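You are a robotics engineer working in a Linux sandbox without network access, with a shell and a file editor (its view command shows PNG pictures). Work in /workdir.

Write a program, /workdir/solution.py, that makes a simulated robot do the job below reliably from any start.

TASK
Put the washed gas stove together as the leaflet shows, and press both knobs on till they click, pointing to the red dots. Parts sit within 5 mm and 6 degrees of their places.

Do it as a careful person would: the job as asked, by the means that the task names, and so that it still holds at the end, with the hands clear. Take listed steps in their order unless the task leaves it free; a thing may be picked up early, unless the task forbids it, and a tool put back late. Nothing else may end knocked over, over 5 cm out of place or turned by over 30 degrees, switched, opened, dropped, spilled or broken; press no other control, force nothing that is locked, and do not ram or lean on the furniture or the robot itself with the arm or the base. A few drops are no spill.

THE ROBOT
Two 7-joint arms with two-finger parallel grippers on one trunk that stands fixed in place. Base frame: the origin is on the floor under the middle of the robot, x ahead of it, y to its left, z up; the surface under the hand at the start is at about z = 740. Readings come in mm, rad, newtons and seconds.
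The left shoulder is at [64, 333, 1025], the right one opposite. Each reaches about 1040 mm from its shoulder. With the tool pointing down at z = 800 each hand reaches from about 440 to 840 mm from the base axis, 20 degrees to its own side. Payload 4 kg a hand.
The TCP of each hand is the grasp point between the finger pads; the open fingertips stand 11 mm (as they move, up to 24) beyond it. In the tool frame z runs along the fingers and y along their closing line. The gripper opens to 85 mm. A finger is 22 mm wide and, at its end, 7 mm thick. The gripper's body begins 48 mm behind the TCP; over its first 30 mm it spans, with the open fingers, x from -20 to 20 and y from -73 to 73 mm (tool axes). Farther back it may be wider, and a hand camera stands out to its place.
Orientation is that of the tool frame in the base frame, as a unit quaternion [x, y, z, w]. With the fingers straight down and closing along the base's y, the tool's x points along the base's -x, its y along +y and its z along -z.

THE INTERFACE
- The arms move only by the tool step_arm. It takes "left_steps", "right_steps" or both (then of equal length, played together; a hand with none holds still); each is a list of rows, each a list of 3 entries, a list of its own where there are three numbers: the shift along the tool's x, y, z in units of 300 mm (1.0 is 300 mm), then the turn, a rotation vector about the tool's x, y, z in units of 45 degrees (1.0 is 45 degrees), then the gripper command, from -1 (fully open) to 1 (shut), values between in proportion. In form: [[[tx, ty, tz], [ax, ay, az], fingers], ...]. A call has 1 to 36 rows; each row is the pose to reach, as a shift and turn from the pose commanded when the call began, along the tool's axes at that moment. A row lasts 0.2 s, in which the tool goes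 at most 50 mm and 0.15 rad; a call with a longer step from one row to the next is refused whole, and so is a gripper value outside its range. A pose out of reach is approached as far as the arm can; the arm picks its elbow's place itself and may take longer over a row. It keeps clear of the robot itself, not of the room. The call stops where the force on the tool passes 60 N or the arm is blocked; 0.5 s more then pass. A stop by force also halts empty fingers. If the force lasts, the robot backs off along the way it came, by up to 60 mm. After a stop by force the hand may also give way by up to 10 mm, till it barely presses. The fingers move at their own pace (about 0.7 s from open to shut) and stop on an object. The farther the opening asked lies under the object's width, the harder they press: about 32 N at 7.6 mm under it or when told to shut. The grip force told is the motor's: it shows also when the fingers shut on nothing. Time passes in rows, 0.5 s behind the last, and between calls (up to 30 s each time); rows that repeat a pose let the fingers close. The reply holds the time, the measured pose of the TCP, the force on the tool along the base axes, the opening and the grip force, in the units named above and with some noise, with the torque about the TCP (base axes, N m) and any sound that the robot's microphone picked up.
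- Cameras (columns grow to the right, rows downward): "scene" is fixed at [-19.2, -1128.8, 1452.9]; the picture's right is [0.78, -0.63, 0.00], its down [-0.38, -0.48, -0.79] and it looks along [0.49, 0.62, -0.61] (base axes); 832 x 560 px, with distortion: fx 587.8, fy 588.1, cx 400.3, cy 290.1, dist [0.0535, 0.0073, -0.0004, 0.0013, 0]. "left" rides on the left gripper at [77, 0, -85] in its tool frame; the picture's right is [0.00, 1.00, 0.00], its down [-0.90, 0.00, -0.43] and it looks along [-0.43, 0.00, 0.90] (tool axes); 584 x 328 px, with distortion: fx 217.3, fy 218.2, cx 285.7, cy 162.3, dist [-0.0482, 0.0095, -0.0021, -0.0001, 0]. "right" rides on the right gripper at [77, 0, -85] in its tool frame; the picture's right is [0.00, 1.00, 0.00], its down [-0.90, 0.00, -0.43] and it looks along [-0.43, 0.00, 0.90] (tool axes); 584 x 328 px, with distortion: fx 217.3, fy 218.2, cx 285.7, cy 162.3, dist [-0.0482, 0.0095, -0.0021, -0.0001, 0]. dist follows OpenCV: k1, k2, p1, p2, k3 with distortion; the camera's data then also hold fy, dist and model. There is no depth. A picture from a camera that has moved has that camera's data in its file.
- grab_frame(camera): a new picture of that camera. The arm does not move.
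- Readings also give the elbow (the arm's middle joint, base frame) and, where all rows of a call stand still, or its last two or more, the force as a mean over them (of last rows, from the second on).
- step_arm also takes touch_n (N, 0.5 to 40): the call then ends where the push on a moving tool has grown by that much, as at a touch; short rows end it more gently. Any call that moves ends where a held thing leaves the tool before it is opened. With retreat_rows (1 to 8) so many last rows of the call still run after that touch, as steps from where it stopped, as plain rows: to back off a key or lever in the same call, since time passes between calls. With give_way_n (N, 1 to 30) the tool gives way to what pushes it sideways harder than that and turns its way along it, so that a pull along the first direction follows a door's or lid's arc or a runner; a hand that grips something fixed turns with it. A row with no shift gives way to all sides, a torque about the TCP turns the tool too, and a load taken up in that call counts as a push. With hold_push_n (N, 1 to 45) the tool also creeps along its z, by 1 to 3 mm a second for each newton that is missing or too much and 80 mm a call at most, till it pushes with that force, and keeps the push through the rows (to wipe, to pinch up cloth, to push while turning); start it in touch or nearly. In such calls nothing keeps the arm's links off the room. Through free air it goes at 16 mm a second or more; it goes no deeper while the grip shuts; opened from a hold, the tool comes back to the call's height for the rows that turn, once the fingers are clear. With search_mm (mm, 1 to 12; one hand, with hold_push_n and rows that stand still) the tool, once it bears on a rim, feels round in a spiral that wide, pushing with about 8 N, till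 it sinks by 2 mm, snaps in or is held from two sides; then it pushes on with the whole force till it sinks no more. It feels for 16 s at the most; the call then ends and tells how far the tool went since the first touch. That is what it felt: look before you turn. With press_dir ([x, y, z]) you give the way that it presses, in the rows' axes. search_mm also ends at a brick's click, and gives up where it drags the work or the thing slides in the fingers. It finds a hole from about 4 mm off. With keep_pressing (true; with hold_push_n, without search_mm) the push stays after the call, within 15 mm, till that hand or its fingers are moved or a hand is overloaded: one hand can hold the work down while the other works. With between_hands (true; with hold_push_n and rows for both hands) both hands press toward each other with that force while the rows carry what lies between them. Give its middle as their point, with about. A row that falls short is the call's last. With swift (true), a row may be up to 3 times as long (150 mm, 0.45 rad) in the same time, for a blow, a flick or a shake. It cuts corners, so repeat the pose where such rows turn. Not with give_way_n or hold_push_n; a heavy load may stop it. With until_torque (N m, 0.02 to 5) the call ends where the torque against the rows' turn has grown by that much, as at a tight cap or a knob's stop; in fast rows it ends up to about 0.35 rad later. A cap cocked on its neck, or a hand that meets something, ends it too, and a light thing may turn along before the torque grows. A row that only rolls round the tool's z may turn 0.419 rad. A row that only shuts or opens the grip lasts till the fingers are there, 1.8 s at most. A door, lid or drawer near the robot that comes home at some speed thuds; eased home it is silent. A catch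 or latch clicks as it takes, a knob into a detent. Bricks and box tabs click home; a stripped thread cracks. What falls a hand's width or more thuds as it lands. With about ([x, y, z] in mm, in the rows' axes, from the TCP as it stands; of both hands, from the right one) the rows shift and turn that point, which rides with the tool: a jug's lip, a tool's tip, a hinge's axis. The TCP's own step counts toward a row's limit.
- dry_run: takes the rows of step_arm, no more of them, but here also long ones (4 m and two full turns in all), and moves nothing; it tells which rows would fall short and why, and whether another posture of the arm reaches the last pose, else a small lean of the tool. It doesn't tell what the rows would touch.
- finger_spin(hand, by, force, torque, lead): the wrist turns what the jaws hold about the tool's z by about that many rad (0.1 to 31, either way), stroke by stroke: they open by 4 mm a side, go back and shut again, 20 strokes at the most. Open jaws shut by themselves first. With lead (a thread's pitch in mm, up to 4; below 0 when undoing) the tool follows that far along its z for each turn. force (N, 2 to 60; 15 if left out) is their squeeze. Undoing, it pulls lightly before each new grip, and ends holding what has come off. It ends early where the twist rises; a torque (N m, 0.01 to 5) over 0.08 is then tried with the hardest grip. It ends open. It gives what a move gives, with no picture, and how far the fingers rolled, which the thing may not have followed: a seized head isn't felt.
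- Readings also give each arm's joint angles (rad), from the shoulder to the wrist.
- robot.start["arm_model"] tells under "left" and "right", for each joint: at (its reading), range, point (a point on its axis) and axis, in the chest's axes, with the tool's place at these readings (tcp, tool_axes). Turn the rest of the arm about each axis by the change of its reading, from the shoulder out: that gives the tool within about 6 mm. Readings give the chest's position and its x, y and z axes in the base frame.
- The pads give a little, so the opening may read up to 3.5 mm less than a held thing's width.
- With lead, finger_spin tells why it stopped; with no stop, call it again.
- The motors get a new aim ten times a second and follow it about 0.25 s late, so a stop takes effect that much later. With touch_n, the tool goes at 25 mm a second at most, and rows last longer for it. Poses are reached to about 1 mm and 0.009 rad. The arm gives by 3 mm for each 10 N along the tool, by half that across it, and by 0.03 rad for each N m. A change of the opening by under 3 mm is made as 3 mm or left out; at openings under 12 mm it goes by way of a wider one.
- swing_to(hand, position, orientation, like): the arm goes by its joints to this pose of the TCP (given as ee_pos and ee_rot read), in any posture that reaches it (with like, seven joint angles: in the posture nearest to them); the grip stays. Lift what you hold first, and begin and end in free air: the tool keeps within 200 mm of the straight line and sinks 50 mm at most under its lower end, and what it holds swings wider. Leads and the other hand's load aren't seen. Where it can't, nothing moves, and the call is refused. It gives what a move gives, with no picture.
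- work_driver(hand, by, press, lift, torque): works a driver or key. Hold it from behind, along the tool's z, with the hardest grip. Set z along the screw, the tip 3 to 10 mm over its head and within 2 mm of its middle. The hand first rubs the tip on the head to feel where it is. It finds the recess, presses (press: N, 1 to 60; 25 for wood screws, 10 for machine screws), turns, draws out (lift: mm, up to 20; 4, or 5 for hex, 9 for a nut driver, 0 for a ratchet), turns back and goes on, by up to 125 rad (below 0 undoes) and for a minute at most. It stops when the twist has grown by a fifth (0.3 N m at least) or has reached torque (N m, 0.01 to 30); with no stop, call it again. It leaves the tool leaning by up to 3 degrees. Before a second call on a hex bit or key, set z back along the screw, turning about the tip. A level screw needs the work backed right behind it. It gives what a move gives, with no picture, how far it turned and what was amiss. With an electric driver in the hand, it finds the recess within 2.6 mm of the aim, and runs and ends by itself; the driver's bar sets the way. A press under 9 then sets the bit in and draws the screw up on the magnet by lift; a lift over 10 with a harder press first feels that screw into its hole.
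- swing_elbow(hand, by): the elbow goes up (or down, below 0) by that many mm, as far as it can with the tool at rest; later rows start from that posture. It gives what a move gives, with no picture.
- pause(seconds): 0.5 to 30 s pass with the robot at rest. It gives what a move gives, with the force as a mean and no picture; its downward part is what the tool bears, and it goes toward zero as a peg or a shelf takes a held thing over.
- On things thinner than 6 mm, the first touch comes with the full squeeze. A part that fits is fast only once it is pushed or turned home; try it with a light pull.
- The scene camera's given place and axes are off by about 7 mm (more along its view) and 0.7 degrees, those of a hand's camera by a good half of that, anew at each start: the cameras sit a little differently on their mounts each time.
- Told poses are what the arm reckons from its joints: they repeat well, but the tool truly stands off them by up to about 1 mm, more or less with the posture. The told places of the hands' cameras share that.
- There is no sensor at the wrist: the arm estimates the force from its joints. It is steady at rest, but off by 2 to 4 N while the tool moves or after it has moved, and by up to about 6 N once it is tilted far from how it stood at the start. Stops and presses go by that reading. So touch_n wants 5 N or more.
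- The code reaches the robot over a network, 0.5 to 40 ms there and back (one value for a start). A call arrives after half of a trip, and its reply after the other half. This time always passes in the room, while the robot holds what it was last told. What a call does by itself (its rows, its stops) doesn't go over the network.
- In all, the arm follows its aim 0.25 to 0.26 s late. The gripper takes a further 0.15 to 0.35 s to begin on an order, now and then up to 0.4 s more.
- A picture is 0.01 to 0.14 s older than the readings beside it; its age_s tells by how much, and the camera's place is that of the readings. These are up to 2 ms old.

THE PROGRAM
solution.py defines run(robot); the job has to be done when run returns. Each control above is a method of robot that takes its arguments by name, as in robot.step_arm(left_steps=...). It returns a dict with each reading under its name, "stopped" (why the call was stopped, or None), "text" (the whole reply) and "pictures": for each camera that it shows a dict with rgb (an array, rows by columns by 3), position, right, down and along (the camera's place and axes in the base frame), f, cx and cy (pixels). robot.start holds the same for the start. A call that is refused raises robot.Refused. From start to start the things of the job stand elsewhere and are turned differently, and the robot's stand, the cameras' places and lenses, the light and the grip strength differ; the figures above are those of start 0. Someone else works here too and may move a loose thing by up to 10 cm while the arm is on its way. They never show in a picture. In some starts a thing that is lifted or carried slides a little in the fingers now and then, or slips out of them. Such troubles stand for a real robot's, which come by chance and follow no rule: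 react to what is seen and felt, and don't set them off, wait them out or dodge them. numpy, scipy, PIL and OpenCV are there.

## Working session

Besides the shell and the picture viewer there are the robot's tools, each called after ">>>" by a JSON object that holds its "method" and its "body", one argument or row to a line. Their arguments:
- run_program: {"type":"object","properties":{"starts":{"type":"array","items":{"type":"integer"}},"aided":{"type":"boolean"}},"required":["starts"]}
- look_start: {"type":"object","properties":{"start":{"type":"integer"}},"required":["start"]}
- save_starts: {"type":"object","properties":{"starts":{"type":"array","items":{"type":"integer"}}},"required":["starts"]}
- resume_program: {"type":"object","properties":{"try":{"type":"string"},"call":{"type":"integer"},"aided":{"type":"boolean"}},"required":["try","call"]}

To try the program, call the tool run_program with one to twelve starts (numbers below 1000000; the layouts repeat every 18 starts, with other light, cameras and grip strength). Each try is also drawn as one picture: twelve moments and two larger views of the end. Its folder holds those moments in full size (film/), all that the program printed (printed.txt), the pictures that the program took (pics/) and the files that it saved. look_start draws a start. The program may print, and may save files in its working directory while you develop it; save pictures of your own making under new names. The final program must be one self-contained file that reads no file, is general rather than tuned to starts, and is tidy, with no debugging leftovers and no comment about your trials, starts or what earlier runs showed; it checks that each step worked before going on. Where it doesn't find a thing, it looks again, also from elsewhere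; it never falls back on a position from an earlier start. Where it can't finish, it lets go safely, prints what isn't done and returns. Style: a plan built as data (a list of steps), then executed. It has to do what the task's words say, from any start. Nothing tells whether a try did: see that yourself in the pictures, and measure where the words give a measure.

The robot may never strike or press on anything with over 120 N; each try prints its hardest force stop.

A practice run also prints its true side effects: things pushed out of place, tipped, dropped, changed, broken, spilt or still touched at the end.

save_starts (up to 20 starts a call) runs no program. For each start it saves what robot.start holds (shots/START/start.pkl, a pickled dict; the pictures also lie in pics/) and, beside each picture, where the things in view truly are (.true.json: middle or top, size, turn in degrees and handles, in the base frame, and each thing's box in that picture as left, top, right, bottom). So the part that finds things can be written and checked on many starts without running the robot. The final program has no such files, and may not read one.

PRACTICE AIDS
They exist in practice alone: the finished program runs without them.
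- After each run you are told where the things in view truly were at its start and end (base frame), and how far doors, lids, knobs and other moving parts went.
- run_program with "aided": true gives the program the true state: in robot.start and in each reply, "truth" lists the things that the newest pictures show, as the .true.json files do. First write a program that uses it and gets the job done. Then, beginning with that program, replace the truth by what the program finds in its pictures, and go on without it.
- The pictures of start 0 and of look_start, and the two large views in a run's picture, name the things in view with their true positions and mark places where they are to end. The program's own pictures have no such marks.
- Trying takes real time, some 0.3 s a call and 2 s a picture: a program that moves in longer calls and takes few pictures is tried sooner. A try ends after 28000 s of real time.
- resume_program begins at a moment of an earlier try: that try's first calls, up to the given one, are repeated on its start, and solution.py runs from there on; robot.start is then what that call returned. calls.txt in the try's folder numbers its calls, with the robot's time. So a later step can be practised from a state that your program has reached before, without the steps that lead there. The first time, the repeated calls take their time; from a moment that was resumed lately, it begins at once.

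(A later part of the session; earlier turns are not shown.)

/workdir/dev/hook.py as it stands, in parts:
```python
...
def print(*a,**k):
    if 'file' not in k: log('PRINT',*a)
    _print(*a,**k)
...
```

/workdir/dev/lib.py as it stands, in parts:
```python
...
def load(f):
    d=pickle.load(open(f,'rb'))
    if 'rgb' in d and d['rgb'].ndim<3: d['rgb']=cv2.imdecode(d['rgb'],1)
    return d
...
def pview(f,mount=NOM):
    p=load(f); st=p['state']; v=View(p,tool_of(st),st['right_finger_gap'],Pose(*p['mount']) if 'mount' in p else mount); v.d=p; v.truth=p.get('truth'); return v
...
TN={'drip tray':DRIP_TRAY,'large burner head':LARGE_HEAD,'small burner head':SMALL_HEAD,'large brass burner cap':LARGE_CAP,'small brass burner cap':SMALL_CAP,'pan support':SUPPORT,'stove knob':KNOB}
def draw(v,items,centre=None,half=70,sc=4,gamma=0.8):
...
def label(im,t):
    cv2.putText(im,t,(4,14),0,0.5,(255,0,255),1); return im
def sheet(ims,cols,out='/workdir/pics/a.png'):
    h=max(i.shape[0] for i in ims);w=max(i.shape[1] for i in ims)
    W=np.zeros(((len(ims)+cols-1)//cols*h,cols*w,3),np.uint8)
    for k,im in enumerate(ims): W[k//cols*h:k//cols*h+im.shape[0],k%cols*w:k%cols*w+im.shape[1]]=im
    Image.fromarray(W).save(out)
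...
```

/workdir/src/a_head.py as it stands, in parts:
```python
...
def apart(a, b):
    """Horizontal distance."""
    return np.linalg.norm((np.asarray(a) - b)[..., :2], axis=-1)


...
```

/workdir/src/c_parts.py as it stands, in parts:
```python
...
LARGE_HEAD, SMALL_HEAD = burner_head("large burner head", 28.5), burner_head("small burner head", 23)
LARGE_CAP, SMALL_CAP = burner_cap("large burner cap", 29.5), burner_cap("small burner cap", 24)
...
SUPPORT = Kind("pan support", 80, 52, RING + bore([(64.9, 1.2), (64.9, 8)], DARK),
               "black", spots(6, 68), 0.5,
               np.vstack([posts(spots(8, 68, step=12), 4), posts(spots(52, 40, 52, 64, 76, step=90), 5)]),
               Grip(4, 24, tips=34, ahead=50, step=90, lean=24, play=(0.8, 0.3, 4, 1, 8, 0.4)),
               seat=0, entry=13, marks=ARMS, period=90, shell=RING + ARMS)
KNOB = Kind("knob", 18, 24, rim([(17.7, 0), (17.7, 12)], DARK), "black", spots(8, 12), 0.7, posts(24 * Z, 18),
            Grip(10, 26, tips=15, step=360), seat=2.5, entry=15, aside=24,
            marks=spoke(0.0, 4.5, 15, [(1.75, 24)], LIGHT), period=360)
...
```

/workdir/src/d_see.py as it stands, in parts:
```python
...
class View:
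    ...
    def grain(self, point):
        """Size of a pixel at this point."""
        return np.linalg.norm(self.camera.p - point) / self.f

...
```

```bash
cd /workdir && cat > dev/clean.sh <<'E'
cd /workdir; cat src/*.py | grep -vE '^\s*trace\("' > solution.py; python -c "import ast;ast.parse(open('solution.py').read())"; python -m pyflakes solution.py 2>/dev/null; wc -l solution.py
E
sh dev/clean.sh; cat dev/hook.py dev/drop.py dev/lib.py dev/ov.py; ls runs | tail -30; nproc
```

```text
1142 solution.py

# ---- dev hooks
import pickle, time, sys
np.set_printoptions(precision=1,suppress=True,linewidth=200)
TN={'drip tray':DRIP_TRAY,'large burner head':LARGE_HEAD,'small burner head':SMALL_HEAD,'large brass burner cap':LARGE_CAP,'small brass burner cap':SMALL_CAP,'pan support':SUPPORT,'stove knob':KNOB}
LOG=open('log.txt','w'); N=[0]; TRUTH=[None]; JOB=[None]
def log(*a): print('%5.0f p%03d'%(JOB[0].arm.reply['t'] if JOB[0] else 0,N[0]),*a,file=LOG,flush=True)
def pk(p): return None if p is None else (p.p,p.R)
def _look(self):
    r=self.robot.grab_frame(camera=self.side); pic=r['pictures'][self.side]; N[0]+=1; TRUTH[0]=r.get('truth')
    d=dict(pic); d['state']={k:v for k,v in self.reply.items() if k not in('pictures','arm_model','truth')}; d['truth']=r.get('truth'); d['mount']=pk(self.mount)
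    j=JOB[0]; d['stove']=pk(j.stove); d['load']=j.load and (j.load.kind.name,j.load.grip.width,pk(j.load.pose)); d['by']=sys._getframe(1).f_code.co_name
    d['rgb']=cv2.imencode('.png',np.asarray(pic['rgb']))[1]
    pickle.dump(d,open('p%03d.pkl'%N[0],'wb'))
    return View(pic,self.pose,self.gap,self.mount)
Arm.look=_look
def true_of(kind,p):
    T=[t for t in TRUTH[0] or [] if TN.get(t['name']) is kind]
    if not T: return ''
    t=min(T,key=lambda t:apart(np.array(t['centre']),p)); return 'true-est %s tilt %s'%(np.array(t['centre'])-p,t['tilt'])
def mid(s): return s.pose.at(s.kind.height/2*Z)
def rv(R): return Rotation.from_matrix(R).as_rotvec(degrees=True)
def trace(what,L):
    j=JOB[0]; r=j.arm.reply
    if what=='load':
        T=L['view'].tool; k=L['kind']; P=T@j.load.pose; m=P.at(k.height/2*Z)
        C=[t for t in TRUTH[0] or [] if TN.get(t['name']) is k]
        if C:
            t=min(C,key=lambda t:apart(np.array(t['centre']),m)); e=(np.array(t['centre'])-m)@(T@j.load.pads).R
            log(' load',k.name,'gap',j.arm.gap,'err',e,'tilt',t['tilt'],'est %.0f'%P.slant,'dyaw %.0f'%wrap(t['yaw']+90-P.yaw,k.period) if k.period else '','slide %s'%j.load.slide if j.load.slide.any() else '','<<<<' if np.abs(e).max()>2 or abs(t['tilt']-P.slant)>2 else '')
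        else: log(' load',k.name,'gap',j.arm.gap,'slide %s'%j.load.slide if j.load.slide.any() else '')
    elif what=='aim': log(' aim %.2f'%L['score'],L['found'] and L['found'][0].p-L['at'])
    elif what in('down','search'): log(' '+what,j.arm.pose.p-L['tool'](0).p,r['right_force'],r['stopped'] and r['stopped'][29:60],r.get('heard'),'yaw %.0f'%hand_yaw(j.arm.pose))
    elif what=='press': log(' press',j.arm.pose.p,r['right_force'],r.get('heard'))
    elif what=='seat': log(' seat',L['kind'].name,'%.2f'%L['score'],L['pose'].p-L['seat'].p,'%.1f'%L['pose'].yaw,true_of(L['kind'],L['pose'].at(L['kind'].height/2*Z)))
    elif what=='size': log(' size',L['kind'].name,'%.2f'%L['near'][0].score,L['pose'].p,'slant %.1f'%L['pose'].slant,true_of(L['kind'],L['pose'].at(L['kind'].height/2*Z)))
    else: log(' '+what,L)
def wrapm(name,after):
    f=getattr(Job,name)
    def g(self,*a,**k):
        JOB[0]=self; r=f(self,*a,**k); after(self,r,*a); return r
    setattr(Job,name,g)
wrapm('park',lambda s,r:None)
wrapm('learn_stove',lambda s,r:log('stove',s.stove.p,round(s.stove.yaw,2),s.arm.mount.p,rv(s.arm.mount.R)*10))
wrapm('look_over',lambda s,r,*a:log('over',a[0],['%s %.2f %s'%(x.kind.name,x.score,x.pose.p.round()) for x in r]))
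wrapm('choose_grasp',lambda s,r,*a:log('grasp',a[0].kind.name,r and (r.p,round(hand_yaw(r)),round(Pose(r.p,r.R@DOWN).slant))))
_print=print
def print(*a,**k):
    if 'file' not in k: log('PRINT',*a)
    _print(*a,**k)
_play=Arm.play
def play(self,poses,**o):
    r=_play(self,poses,**o)
    if self.reply.get('heard') or (r and not o): log('  heard/stop',self.reply.get('heard'),r,self.pose.p)
    return r
Arm.play=play
def _end(s,r,*a):
    if s.stove: log('END')
wrapm('withdraw',_end)

# ---- dev: let go at random points of the carry
import random
RND=[None]; DROPS={}
_travel=Job.travel
def travel(self,goal):
    if RND[0] is None: RND[0]=random.Random(repr(self.arm.robot.start['right_ee_pos']))
    L=self.load
    if L and sys._getframe(1).f_code.co_name=='place' and DROPS.get((L.kind,len(self.fitted)),0)<NDROP.get(L.kind,0):
        DROPS[L.kind,len(self.fitted)]=DROPS.get((L.kind,len(self.fitted)),0)+1
        poses,last=[],self.arm.pose
        for g in self.route(goal): poses+=interpolate(last,[g],30,7.5)+[g]; last=g
        k=RND[0].randrange(1,len(poses)+1); poses=(poses+[last]*4)[:k+4]
        if len(poses)>22: self.arm.play(poses[:-22]); poses=poses[-22:]
        rows=self.arm._steps(poses)['right_steps']
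        for r in rows[-4:]: r[2]=1-2*min(85,L.grip.width+14)/85
        self.arm.reply=self.arm.robot.step_arm(right_steps=rows); log('DROP',L.kind.name,k,'at',poses[-3].p,self.arm.reply.get('heard'))
        self.arm.fingers(0); DROPPED[0]=L.kind
        raise Mishap('dropped')
    return _travel(self,goal)
Job.travel=travel; DROPPED=[None]
def _rest(s,r,*a):
    if DROPPED[0]:
        log('REST',[(t['centre'],t['tilt'],t['foot_top_z']) for t in TRUTH[0] or [] if TN.get(t['name']) is DROPPED[0]]); DROPPED[0]=None
wrapm('look_over',_rest)
def run(robot):
    job, plan = Job(robot), make_plan()
    for step in plan:
        if not carry_out(job, step) and step.arguments:
            print('SKIPPED',step.what); job.lost_at=None; job.load=None
NDROP={k:2 for k in KINDS}
import pickle,glob,json,sys,time
from PIL import Image
for _f in sorted(glob.glob('/workdir/src/*.py')): exec(compile(open(_f).read(),_f,'exec'))
def load(f):
    d=pickle.load(open(f,'rb'))
    if 'rgb' in d and d['rgb'].ndim<3: d['rgb']=cv2.imdecode(d['rgb'],1)
    return d
def trace(*a): pass
def tool_of(st,h='right'): return Pose(np.array(st[h+'_ee_pos'],float),Rotation.from_quat(st[h+'_ee_rot']).as_matrix())
NOM=Pose(np.zeros(3))
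def mount_of(x): return NOM.nudged(np.asarray(x,float))
def pview(f,mount=NOM):
    p=load(f); st=p['state']; v=View(p,tool_of(st),st['right_finger_gap'],Pose(*p['mount']) if 'mount' in p else mount); v.d=p; v.truth=p.get('truth'); return v
def sview(i,h):
    s=load(f'/workdir/shots/{i}/start.pkl'); v=View(s['pictures'][h],tool_of(s,h),s[h+'_finger_gap'],NOM)
    v.truth=json.load(open(f'/workdir/shots/{i}/pics/000_{h}.true.json'))['things']; return v
TN={'drip tray':DRIP_TRAY,'large burner head':LARGE_HEAD,'small burner head':SMALL_HEAD,'large brass burner cap':LARGE_CAP,'small brass burner cap':SMALL_CAP,'pan support':SUPPORT,'stove knob':KNOB}
def draw(v,items,centre=None,half=70,sc=4,gamma=0.8):
    if centre is None: u0,v0,w,h=0,0,640,360
    else:
        u,vv=v.pixels(np.array(centre,float)); u0,v0,w,h=int(u-half),int(vv-half),2*half,2*half
    im=cv2.warpAffine(v.rgb,np.array([[sc,0,-u0*sc],[0,sc,-v0*sc]],float),(int(w*sc),int(h*sc)),flags=cv2.INTER_CUBIC)
    im=np.ascontiguousarray((255*(np.clip(im,0,255)/255)**gamma).astype(np.uint8))
    cols=[(255,0,0),(0,255,0),(255,0,255),(0,255,255),(255,255,0)]
    for k,(o,pose) in enumerate(items):
        uv,n=v.trace(o,pose.p,pose.R); free=v.cells(uv)[2]
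        for q,f in zip((uv-[u0,v0])*sc,free): cv2.circle(im,(int(round(q[0])),int(round(q[1]))),1,cols[k%5] if f else (90,90,255),-1)
    return np.ascontiguousarray(im[::-1,::-1])
def label(im,t):
    cv2.putText(im,t,(4,14),0,0.5,(255,0,255),1); return im
def sheet(ims,cols,out='/workdir/pics/a.png'):
    h=max(i.shape[0] for i in ims);w=max(i.shape[1] for i in ims)
    W=np.zeros(((len(ims)+cols-1)//cols*h,cols*w,3),np.uint8)
    for k,im in enumerate(ims): W[k//cols*h:k//cols*h+im.shape[0],k%cols*w:k%cols*w+im.shape[1]]=im
    Image.fromarray(W).save(out)
np.set_printoptions(precision=2,suppress=True,linewidth=200)
def calof(d):
    a=pickle.load(open(d+'cal.pk','rb')); return Pose(a[0],a[1]),Pose(a[2],a[3])
# overlay the model at the true pose: run:pic:kindname[:index]
exec(open('/workdir/dev/lib.py').read())
def true_poses(v,kind):
    out=[]
    for t in v.truth:
        if TN.get(t['name']) is kind:
            c=np.array(t['centre'],float); z=c[2]-kind.height/2
            if abs(z-744)<1.1: z=744.0
            out.append(level_pose([c[0],c[1],z],t['yaw']+90))
    return sorted(out,key=lambda p:apart(p.p,v.tool.p))
if __name__=='__main__':
    ims=[]
    for a in sys.argv[2:]:
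        r,i,k=a.split(':'); v=pview(glob.glob(f'/workdir/runs/*{r}/p{int(i):03d}.pkl')[0]); kind=globals()[k]
        P=true_poses(v,kind)[0]; P=refine(v,kind.outline,P,(1,1,0,0,0,1))
        half=int(kind.radius*1.35/v.grain(P.p)); 
        ims.append(label(draw(v,[(kind.outline,P)],P.at(kind.height/2*Z),half,230/half,0.7),a))
    sheet(ims,int(sys.argv[1]))
011_start1
011_start14
011_start2
011_start4
011_start7
011_start9
012_start1
013_start0
013_start2
013_start3
013_start4
013_start5
013_start6
014_start10
014_start11
014_start12
014_start7
014_start8
014_start9
015_start13
015_start15
015_start16
016_start18
016_start19
016_start20
016_start21
016_start22
016_start23
016_start24
016_start25
2
```

>>> {"method": "run_program", "body": {
  "starts": [26,27,28,29,30,31]
}}

```text
start 26: the program ran to its end; ended at 473 s after 300 calls; force stops 0; side effects: none; picture: runs/017_start26/film.png
truly, at the start (base frame, mm): gas stove middle [400.0, -401.0, 784.0], turned -90.0 degrees; drip tray middle [288.0, -794.0, 750.0], turned -28.0 degrees; large burner head middle [421.0, -904.0, 757.0], turned -28.0 degrees; large brass burner cap middle [313.0, -927.0, 754.0], turned -28.0 degrees; pan support middle [469.0, -754.0, 770.0], turned -28.0 degrees; drip tray middle [403.0, -27.0, 750.0], turned -48.0 degrees; small burner head middle [506.0, 113.0, 757.0], turned -48.0 degrees; small brass burner cap middle [396.0, 109.0, 754.0], turned -48.0 degrees; pan support middle [589.0, -22.0, 770.0], turned -48.0 degrees; stove knob middle [523.0, -878.0, 756.0], turned -48.0 degrees; stove knob middle [611.0, 112.0, 756.0], turned -118.0 degrees; light blue tray middle [506.0, 27.0, 745.0], turned -93.0 degrees; leaflet middle [678.0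, -397.0, 873.0], turned -91.0 degrees
truly, at the end (base frame, mm): gas stove middle [400.0, -401.0, 784.0], turned -90.0 degrees; drip tray middle [424.0, -516.0, 821.0], turned -28.0 degrees; large burner head middle [425.0, -267.0, 830.0], turned -28.0 degrees; large brass burner cap middle [424.0, -267.0, 847.0], turned -28.0 degrees; pan support middle [424.0, -516.0, 841.0], turned -45.0 degrees; drip tray middle [425.0, -266.0, 821.0], turned -49.0 degrees; small burner head middle [424.0, -515.0, 830.0], turned -49.0 degrees; small brass burner cap middle [424.0, -516.0, 847.0], turned -49.0 degrees; pan support middle [426.0, -265.0, 841.0], turned -45.0 degrees; stove knob middle [302.0, -436.0, 829.0], turned -90.0 degrees; stove knob middle [302.0, -346.0, 829.0], turned -90.0 degrees; blue glass cloth middle [331.0, 277.0, 760.0], its own corners [[372.0, 215.0, 753.0], [301.0, 253.0, 741.0], [293.0, 318.0, 741.0], [387.0, 290.0, 757.0]], 21% lying open; red dishcloth middle [479.0, 288.0, 757.0], its own corners [[489.0, 296.0, 741.0], [453.0, 258.0, 741.0], [463.0, 356.0, 755.0], [538.0, 328.0, 741.0]], 21% lying open; leaflet middle [678.0, -397.0, 873.0], turned -91.0 degrees; blue tray middle [401.0, -822.0, 745.0], turned -73.0 degrees
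fit the pan support on the right: the fingers met something beside the pan support
The stove is put together.

start 27: the program ran to its end; ended at 504 s after 320 calls; force stops 0; side effects: none; picture: runs/017_start27/film.png
truly, at the start (base frame, mm): gas stove middle [400.0, -451.0, 784.0], turned -90.0 degrees; drip tray middle [388.0, -785.0, 750.0], turned -52.0 degrees; large burner head middle [465.0, -940.0, 757.0], turned -52.0 degrees; large brass burner cap middle [357.0, -917.0, 754.0], turned -52.0 degrees; pan support middle [570.0, -821.0, 770.0], turned -52.0 degrees; drip tray middle [354.0, -79.0, 750.0], turned -55.0 degrees; small burner head middle [473.0, 46.0, 757.0], turned -55.0 degrees; small brass burner cap middle [363.0, 56.0, 754.0], turned -55.0 degrees; pan support middle [539.0, -98.0, 770.0], turned -55.0 degrees; stove knob middle [569.0, -957.0, 756.0], turned -72.0 degrees; stove knob middle [578.0, 32.0, 756.0], turned -125.0 degrees; light blue tray middle [463.0, -38.0, 745.0], turned -100.0 degrees; blue glass cloth middle [331.0, 227.0, 760.0], its own corners [[372.0, 165.0, 753.0], [301.0, 203.0, 741.0], [293.0, 268.0, 741.0], [387.0, 240.0, 757.0]], 21% lying open; leaflet middle [674.0, -449.0, 873.0], turned -88.0 degrees; red dishcloth middle [479.0, 238.0, 757.0], its own corners [[489.0, 246.0, 741.0], [453.0, 208.0, 741.0], [463.0, 306.0, 755.0], [538.0, 278.0, 741.0]], 21% lying open
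truly, at the end (base frame, mm): gas stove middle [400.0, -451.0, 784.0], turned -90.0 degrees; drip tray middle [425.0, -566.0, 821.0], turned -52.0 degrees; large burner head middle [425.0, -316.0, 830.0], turned -51.0 degrees; large brass burner cap middle [424.0, -316.0, 847.0], turned -52.0 degrees; pan support middle [426.0, -566.0, 841.0], turned -45.0 degrees; drip tray middle [425.0, -316.0, 821.0], turned -56.0 degrees; small burner head middle [425.0, -567.0, 830.0], turned -55.0 degrees; small brass burner cap middle [425.0, -567.0, 847.0], turned -55.0 degrees; pan support middle [425.0, -315.0, 841.0], turned -45.0 degrees; stove knob middle [302.0, -486.0, 829.0], turned -90.0 degrees; stove knob middle [302.0, -396.0, 829.0], turned -90.0 degrees; blue glass cloth middle [331.0, 227.0, 760.0], its own corners [[372.0, 165.0, 753.0], [301.0, 203.0, 741.0], [293.0, 268.0, 741.0], [387.0, 240.0, 757.0]], 21% lying open; red dishcloth middle [479.0, 238.0, 757.0], its own corners [[489.0, 246.0, 741.0], [453.0, 208.0, 741.0], [463.0, 306.0, 755.0], [538.0, 278.0, 741.0]], 21% lying open; leaflet middle [674.0, -449.0, 873.0], turned -88.0 degrees; blue tray middle [480.0, -856.0, 745.0], turned -97.0 degrees
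fit the knob on the left: the fingers missed the knob
The stove is put together.

start 28: the program ran to its end; ended at 465 s after 299 calls; force stops 0; side effects: none; picture: runs/017_start28/film.png
truly, at the start (base frame, mm): gas stove middle [450.0, -401.0, 784.0], turned -90.0 degrees; drip tray middle [396.0, -772.0, 750.0], turned -39.0 degrees; large burner head middle [506.0, -906.0, 757.0], turned -39.0 degrees; large brass burner cap middle [396.0, -908.0, 754.0], turned -39.0 degrees; pan support middle [582.0, -767.0, 770.0], turned -39.0 degrees; drip tray middle [465.0, -54.0, 750.0], turned -44.0 degrees; small burner head middle [556.0, 94.0, 757.0], turned -44.0 degrees; small brass burner cap middle [447.0, 81.0, 754.0], turned -44.0 degrees; pan support middle [649.0, -34.0, 770.0], turned -44.0 degrees; stove knob middle [611.0, -900.0, 756.0], turned -59.0 degrees; stove knob middle [661.0, 101.0, 756.0], turned -114.0 degrees; light blue tray middle [563.0, 9.0, 745.0], turned -89.0 degrees; leaflet middle [739.0, -401.0, 873.0], turned -93.0 degrees
truly, at the end (base frame, mm): gas stove middle [450.0, -401.0, 784.0], turned -90.0 degrees; drip tray middle [474.0, -516.0, 821.0], turned -40.0 degrees; large burner head middle [474.0, -267.0, 830.0], turned -24.0 degrees; large brass burner cap middle [474.0, -267.0, 847.0], turned -39.0 degrees; pan support middle [475.0, -516.0, 841.0], turned -45.0 degrees; drip tray middle [474.0, -266.0, 821.0], turned -44.0 degrees; small burner head middle [474.0, -515.0, 830.0], turned -44.0 degrees; small brass burner cap middle [473.0, -516.0, 847.0], turned -44.0 degrees; pan support middle [474.0, -266.0, 841.0], turned -45.0 degrees; stove knob middle [352.0, -436.0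, 829.0], turned -90.0 degrees; stove knob middle [352.0, -346.0, 829.0], turned -90.0 degrees; blue glass cloth middle [381.0, 277.0, 760.0], its own corners [[422.0, 215.0, 753.0], [351.0, 253.0, 741.0], [343.0, 318.0, 741.0], [437.0, 290.0, 757.0]], 21% lying open; leaflet middle [739.0, -401.0, 873.0], turned -93.0 degrees; red dishcloth middle [529.0, 288.0, 757.0], its own corners [[539.0, 296.0, 741.0], [503.0, 258.0, 741.0], [513.0, 356.0, 755.0], [588.0, 328.0, 741.0]], 21% lying open; blue tray middle [502.0, -821.0, 745.0], turned -84.0 degrees
The stove is put together.

start 29: the program ran to its end; ended at 461 s after 306 calls; force stops 0; side effects: none; picture: runs/017_start29/film.png
truly, at the start (base frame, mm): gas stove middle [450.0, -400.0, 784.0], turned -90.0 degrees; drip tray middle [387.0, -779.0, 750.0], turned -42.0 degrees; large burner head middle [490.0, -919.0, 757.0], turned -42.0 degrees; large brass burner cap middle [379.0, -915.0, 754.0], turned -42.0 degrees; pan support middle [573.0, -784.0, 770.0], turned -42.0 degrees; drip tray middle [412.0, -42.0, 750.0], turned -46.0 degrees; small burner head middle [511.0, 101.0, 757.0], turned -46.0 degrees; small brass burner cap middle [401.0, 94.0, 754.0], turned -46.0 degrees; pan support middle [598.0, -31.0, 770.0], turned -46.0 degrees; stove knob middle [595.0, -918.0, 756.0], turned -62.0 degrees; stove knob middle [616.0, 103.0, 756.0], turned -116.0 degrees; light blue tray middle [514.0, 16.0, 745.0], turned -91.0 degrees; leaflet middle [721.0, -415.0, 873.0], turned -88.0 degrees; blue tray middle [490.0, -834.0, 745.0], turned -87.0 degrees
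truly, at the end (base frame, mm): gas stove middle [450.0, -400.0, 784.0], turned -90.0 degrees; drip tray middle [475.0, -516.0, 821.0], turned -41.0 degrees; large burner head middle [475.0, -267.0, 830.0], turned -27.0 degrees; large brass burner cap middle [475.0, -268.0, 847.0], turned -42.0 degrees; pan support middle [476.0, -516.0, 841.0], turned -45.0 degrees; drip tray middle [475.0, -266.0, 821.0], turned -47.0 degrees; small burner head middle [475.0, -517.0, 830.0], turned -47.0 degrees; small brass burner cap middle [474.0, -518.0, 847.0], turned -47.0 degrees; pan support middle [476.0, -266.0, 841.0], turned -45.0 degrees; stove knob middle [352.0, -436.0, 829.0], turned -90.0 degrees; stove knob middle [352.0, -346.0, 829.0], turned -90.0 degrees; blue glass cloth middle [381.0, 277.0, 760.0], its own corners [[422.0, 216.0, 753.0], [351.0, 253.0, 741.0], [343.0, 318.0, 741.0], [437.0, 290.0, 757.0]], 21% lying open; leaflet middle [721.0, -415.0, 873.0], turned -88.0 degrees; red dishcloth middle [529.0, 288.0, 757.0], its own corners [[539.0, 296.0, 741.0], [503.0, 258.0, 741.0], [513.0, 356.0, 755.0], [588.0, 328.0, 741.0]], 21% lying open; blue tray middle [490.0, -834.0, 745.0], turned -87.0 degrees
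fit the pan support on the left: the arm was stopped: stopped in row 3 (right hand): the held thing left the tool; the commanded pose is now the measured one
The stove is put together.

start 30: the program ran to its end; ended at 465 s after 295 calls; force stops 0; side effects: none; picture: runs/017_start30/film.png
truly, at the start (base frame, mm): gas stove middle [450.0, -350.0, 784.0], turned -90.0 degrees; drip tray middle [430.0, -685.0, 750.0], turned -57.0 degrees; large burner head middle [491.0, -847.0, 757.0], turned -57.0 degrees; large brass burner cap middle [386.0, -814.0, 754.0], turned -57.0 degrees; pan support middle [607.0, -740.0, 770.0], turned -57.0 degrees; drip tray middle [457.0, 6.0, 750.0], turned -41.0 degrees; small burner head middle [541.0, 158.0, 757.0], turned -41.0 degrees; small brass burner cap middle [432.0, 139.0, 754.0], turned -41.0 degrees; pan support middle [640.0, 34.0, 770.0], turned -41.0 degrees; stove knob middle [593.0, -875.0, 756.0], turned -77.0 degrees; stove knob middle [645.0, 170.0, 756.0], turned -111.0 degrees; light blue tray middle [552.0, 73.0, 745.0], turned -86.0 degrees; blue tray middle [515.0, -765.0, 745.0], turned -102.0 degrees; leaflet middle [730.0, -311.0, 873.0], turned -89.0 degrees; blue glass cloth middle [381.0, 327.0, 760.0], its own corners [[422.0, 266.0, 753.0], [350.0, 303.0, 741.0], [343.0, 368.0, 741.0], [437.0, 340.0, 757.0]], 21% lying open
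truly, at the end (base frame, mm): gas stove middle [450.0, -350.0, 784.0], turned -90.0 degrees; drip tray middle [474.0, -466.0, 821.0], turned -58.0 degrees; large burner head middle [475.0, -216.0, 830.0], turned -57.0 degrees; large brass burner cap middle [474.0, -217.0, 847.0], turned -57.0 degrees; pan support middle [476.0, -466.0, 841.0], turned -45.0 degrees; drip tray middle [475.0, -216.0, 821.0], turned -40.0 degrees; small burner head middle [475.0, -465.0, 830.0], turned -40.0 degrees; small brass burner cap middle [474.0, -466.0, 847.0], turned -41.0 degrees; pan support middle [475.0, -215.0, 841.0], turned -45.0 degrees; stove knob middle [352.0, -386.0, 829.0], turned -89.0 degrees; stove knob middle [352.0, -296.0, 829.0], turned -90.0 degrees; blue glass cloth middle [381.0, 327.0, 760.0], its own corners [[422.0, 266.0, 753.0], [350.0, 303.0, 741.0], [343.0, 368.0, 741.0], [437.0, 340.0, 757.0]], 21% lying open; red dishcloth middle [529.0, 338.0, 757.0], its own corners [[539.0, 346.0, 741.0], [503.0, 308.0, 741.0], [513.0, 406.0, 755.0], [588.0, 378.0, 741.0]], 21% lying open; leaflet middle [730.0, -311.0, 873.0], turned -89.0 degrees; blue tray middle [515.0, -765.0, 745.0], turned -102.0 degrees
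The stove is put together.

start 31: the program ran to its end; ended at 477 s after 308 calls; force stops 0; side effects: none; picture: runs/017_start31/film.png
truly, at the start (base frame, mm): gas stove middle [450.0, -350.0, 784.0], turned -90.0 degrees; drip tray middle [378.0, -698.0, 750.0], turned -42.0 degrees; large burner head middle [481.0, -838.0, 757.0], turned -42.0 degrees; large brass burner cap middle [370.0, -834.0, 754.0], turned -42.0 degrees; pan support middle [564.0, -703.0, 770.0], turned -42.0 degrees; drip tray middle [484.0, -17.0, 750.0], turned -40.0 degrees; small burner head middle [565.0, 136.0, 757.0], turned -40.0 degrees; small brass burner cap middle [456.0, 116.0, 754.0], turned -40.0 degrees; pan support middle [667.0, 15.0, 770.0], turned -40.0 degrees; stove knob middle [586.0, -837.0, 756.0], turned -62.0 degrees; stove knob middle [669.0, 151.0, 756.0], turned -110.0 degrees; light blue tray middle [578.0, 52.0, 745.0], turned -85.0 degrees; blue tray middle [481.0, -753.0, 745.0], turned -87.0 degrees; leaflet middle [712.0, -337.0, 873.0], turned -84.0 degrees; blue glass cloth middle [381.0, 327.0, 760.0], its own corners [[422.0, 266.0, 753.0], [350.0, 303.0, 741.0], [343.0, 368.0, 741.0], [437.0, 340.0, 757.0]], 21% lying open
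truly, at the end (base frame, mm): gas stove middle [450.0, -350.0, 784.0], turned -90.0 degrees; drip tray middle [475.0, -465.0, 821.0], turned -42.0 degrees; large burner head middle [474.0, -216.0, 830.0], turned -42.0 degrees; large brass burner cap middle [473.0, -216.0, 847.0], turned -46.0 degrees; pan support middle [475.0, -465.0, 841.0], turned -45.0 degrees; drip tray middle [475.0, -216.0, 821.0], turned -38.0 degrees; small burner head middle [474.0, -466.0, 830.0], turned -40.0 degrees; small brass burner cap middle [473.0, -466.0, 847.0], turned -39.0 degrees; pan support middle [476.0, -215.0, 841.0], turned -45.0 degrees; stove knob middle [352.0, -386.0, 829.0], turned -90.0 degrees; stove knob middle [352.0, -296.0, 829.0], turned -90.0 degrees; blue glass cloth middle [381.0, 327.0, 760.0], its own corners [[422.0, 266.0, 753.0], [350.0, 303.0, 741.0], [343.0, 368.0, 741.0], [437.0, 340.0, 757.0]], 21% lying open; leaflet middle [712.0, -337.0, 873.0], turned -84.0 degrees; red dishcloth middle [529.0, 338.0, 757.0], its own corners [[539.0, 346.0, 741.0], [503.0, 308.0, 741.0], [513.0, 406.0, 755.0], [588.0, 378.0, 741.0]], 21% lying open; blue tray middle [481.0, -753.0, 745.0], turned -87.0 degrees
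The stove is put together.
```

```bash
cd /workdir && ls runs/017_start29 runs/017_start29/pics | head -20; grep -n -B6 -A8 "left the tool" runs/017_start29/calls.txt | cut -c1-220; tail -3 runs/017_start29/calls.txt | cut -c1-200
```

```text
runs/017_start29:
calls.txt
film
film.png
pics
printed.txt
solution.py

runs/017_start29/pics:
000_left.json
000_left.png
000_right.json
000_right.png
000_scene.json
000_scene.png
004_right.json
004_right.png
006_right.json
006_right.png
009_right.json
304 458.8 s step_arm
305 458.8 s grab_frame
306 460.8 s step_arm
```

View /workdir/runs/017_start29/film.png

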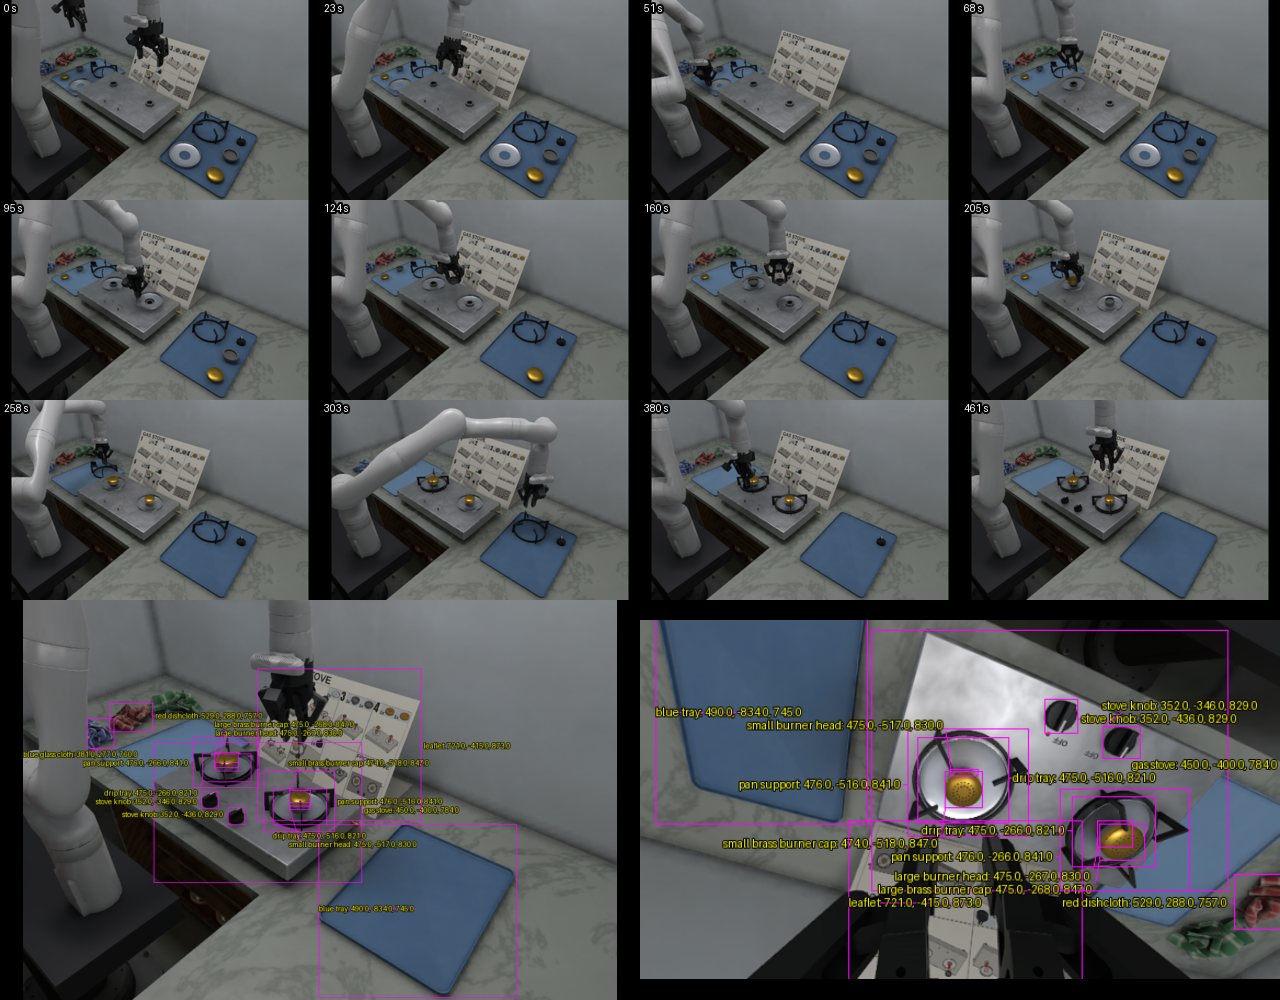

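```bash
cd /workdir && sed -n 155,190p runs/017_start29/calls.txt | tr '\n' ';'; echo; for f in runs/017_start29/pics/1[5-9]*_right.json; do python - "$f" <<'E'
import json,sys
d=json.load(open(sys.argv[1])); print(sys.argv[1][-15:], [round(x) for x in d['position']])
E
done; grep -n -B8 -A3 "left the" runs/013_start4/log.txt | cut -c1-200
```

```text
155 234.0 s grab_frame;156 236.4 s step_arm;157 236.4 s grab_frame;158 238.3 s step_arm;159 240.4 s step_arm;160 242.3 s step_arm;161 244.2 s step_arm;162 244.2 s grab_frame;163 248.6 s step_arm;164 248.6 s grab_frame;165 249.5 s dry_run;166 251.4 s step_arm;167 251.4 s grab_frame;168 253.0 s step_arm;169 255.7 s step_arm;170 257.6 s step_arm;171 257.6 s grab_frame;172 261.4 s step_arm;173 261.4 s dry_run;174 262.5 s step_arm;175 264.0 s step_arm;176 264.0 s grab_frame;177 264.7 s dry_run;178 266.6 s step_arm;179 266.6 s grab_frame;180 268.4 s step_arm;181 271.3 s step_arm;182 273.4 s step_arm;183 273.4 s grab_frame;184 276.9 s step_arm;185 276.9 s dry_run;186 281.5 s step_arm;187 281.5 s grab_frame;188 283.9 s step_arm;189 283.9 s grab_frame;190 286.0 s step_arm;
/152_right.json [455, -271, 969]
/154_right.json [454, -270, 964]
/158_right.json [399, -286, 954]
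/160_right.json [397, -287, 953]
/166_right.json [429, -278, 1019]
/168_right.json [370, 63, 998]
/172_right.json [346, 38, 917]
/176_right.json [346, 39, 852]
/182_right.json [462, -530, 985]
/184_right.json [462, -529, 967]
/186_right.json [420, -572, 957]
/192_right.json [443, -548, 1020]
/194_right.json [565, -62, 999]
/197_right.json [578, -51, 950]
10-   63 p015  aim 0.97 [ 0.1  0.2 -0. ]
11-   68 p016  load drip tray gap 5.2 true-est(tool) [-0.5  1.9  0.7] tilt 2 est 0  
12-   70 p016  down [ 0.1  0.1 -0.1] [-0.3, 0.1, 2.5] stopped in row 8 (right hand): the force on the tool changed None yaw 45
13-   75 p017  seat ('0.77', array([ 1.1,  2.7, -2.3]), np.float64(-0.0), 'true-est [-2.  -0.6  2.6] tilt 0')
14-   78 p018 over [ 452.5 -677.9  744.9] ['large burner cap 0.99 [ 426. -811.  744.]', 'large burner head 0.92 [ 534. -830.  744.]', 'knob 0.91 [ 639. -845.  744.]', 'drip tray 0.90 [ 452. -677.  744
15-   78 p018 grasp drip tray (array([ 468.2, -736.6,  776.1]), 15, 0)
16-   89 p020  load drip tray gap 5.2 true-est(tool) [ 0.7 -1.9 -1.4] tilt 0 est 0  
17-   91 p021  load drip tray gap 5.2 true-est(tool) [ 0.6 -2.2  0.2] tilt 1 est 0  <<<<
18:   92 p021   heard/stop None stopped in row 4 (right hand): the held thing left the tool; the commanded pose is now the measured one [ 467.6 -736.4  880.7]
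19:   92 p021 PRINT fit the drip tray on the right: the arm was stopped: stopped in row 4 (right hand): the held thing left the tool; the commanded pose is now the measured one
20-   93 p022 over [ 451.8 -677.3  743.7] ['large burner cap 0.99 [ 426. -811.  744.]', 'drip tray 0.94 [ 464. -701.  744.]', 'knob 0.91 [ 639. -845.  744.]', 'large burner head 0.91 [ 534. -830.  743
21-   93 p022 grasp drip tray (array([ 447.8, -641.6,  775.9]), 15, 0)
22-  106 p024  load drip tray gap 5.2 true-est(tool) [-1.1  2.2  0.4] tilt 0 est 0  <<<<
```

```bash
cd /workdir && cat > dev/tip.py <<'E'
exec(open('/workdir/dev/lib.py').read())
cases=[('13',60,SMALL_HEAD),('13',125,SMALL_CAP),('13',176,SUPPORT),('13',239,KNOB),('15',40,LARGE_HEAD),('15',88,SMALL_HEAD),('15',150,None),('15',177,SUPPORT),('15',229,KNOB),('16',42,None),('16',90,None),('16',140,None),('16',153,None),('16',173,SUPPORT),('16',271,KNOB)]
ims=[]
for s,i,k in cases:
    v=pview(f'/workdir/runs/015_start{s}/p{i:03d}.pkl')
    T=[t for t in v.truth if t['name'] in TN and t['tilt']>8 and (k is None or TN[t['name']] is k)]
    t=min(T,key=lambda t:apart(np.array(t['centre']),v.camera.p)); kind=TN[t['name']]
    print(s,i,t['name'],t['centre'],t['tilt'],t['foot_top_z'],t['yaw'],[kk for kk in t if kk not in('name','centre','tilt','foot_top_z','yaw')])
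    c=np.array(t['centre'],float); half=int(kind.radius*1.7/v.grain(c))
    ims.append(label(draw(v,[],c,half,130/half,0.7),f'{s}:{i} {t["tilt"]}'))
sheet(ims,5)
print(t)
E
python dev/tip.py
```

```text
13 60 small burner head [517.0, 57.0, 760.0] 51 [727.0, 793.0] 64.0 ['size']
13 125 small brass burner cap [488.0, -57.0, 754.0] 180 [744.0, 763.0] 123.0 ['size']
13 176 pan support [480.0, -609.0, 814.0] 48 [712.0, 915.0] -25.0 ['size']
13 239 stove knob [391.0, -696.0, 762.0] 85 [737.0, 786.0] 89.0 ['size']
15 40 large burner head [447.0, -713.0, 760.0] 165 [737.0, 783.0] 41.0 ['size']
15 88 small burner head [475.0, 67.0, 760.0] 51 [734.0, 786.0] -43.0 ['size']
15 150 small brass burner cap [507.0, -538.0, 833.0] 22 [814.0, 852.0] -42.0 ['size']
15 177 pan support [498.0, -757.0, 786.0] 13 [737.0, 836.0] -35.0 ['size']
15 229 stove knob [332.0, -43.0, 756.0] 137 [735.0, 777.0] -170.0 ['size']
16 42 large burner head [553.0, -652.0, 760.0] 164 [737.0, 784.0] 36.0 ['size']
16 90 small burner head [583.0, -76.0, 760.0] 51 [731.0, 789.0] -80.0 ['size']
16 140 large brass burner cap [602.0, -275.0, 832.0] 21 [808.0, 856.0] -44.0 ['size']
16 153 small brass burner cap [557.0, -332.0, 832.0] 31 [809.0, 854.0] -49.0 ['size']
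16 173 pan support [521.0, -266.0, 857.0] 14 [805.0, 908.0] -46.0 ['size']
16 271 stove knob [426.0, -289.0, 833.0] 85 [808.0, 857.0] -58.0 ['size']
{'name': 'stove knob', 'centre': [426.0, -289.0, 833.0], 'size': [36.0, 36.0, 24.0], 'yaw': -58.0, 'tilt': 85, 'foot_top_z': [808.0, 857.0]}
```

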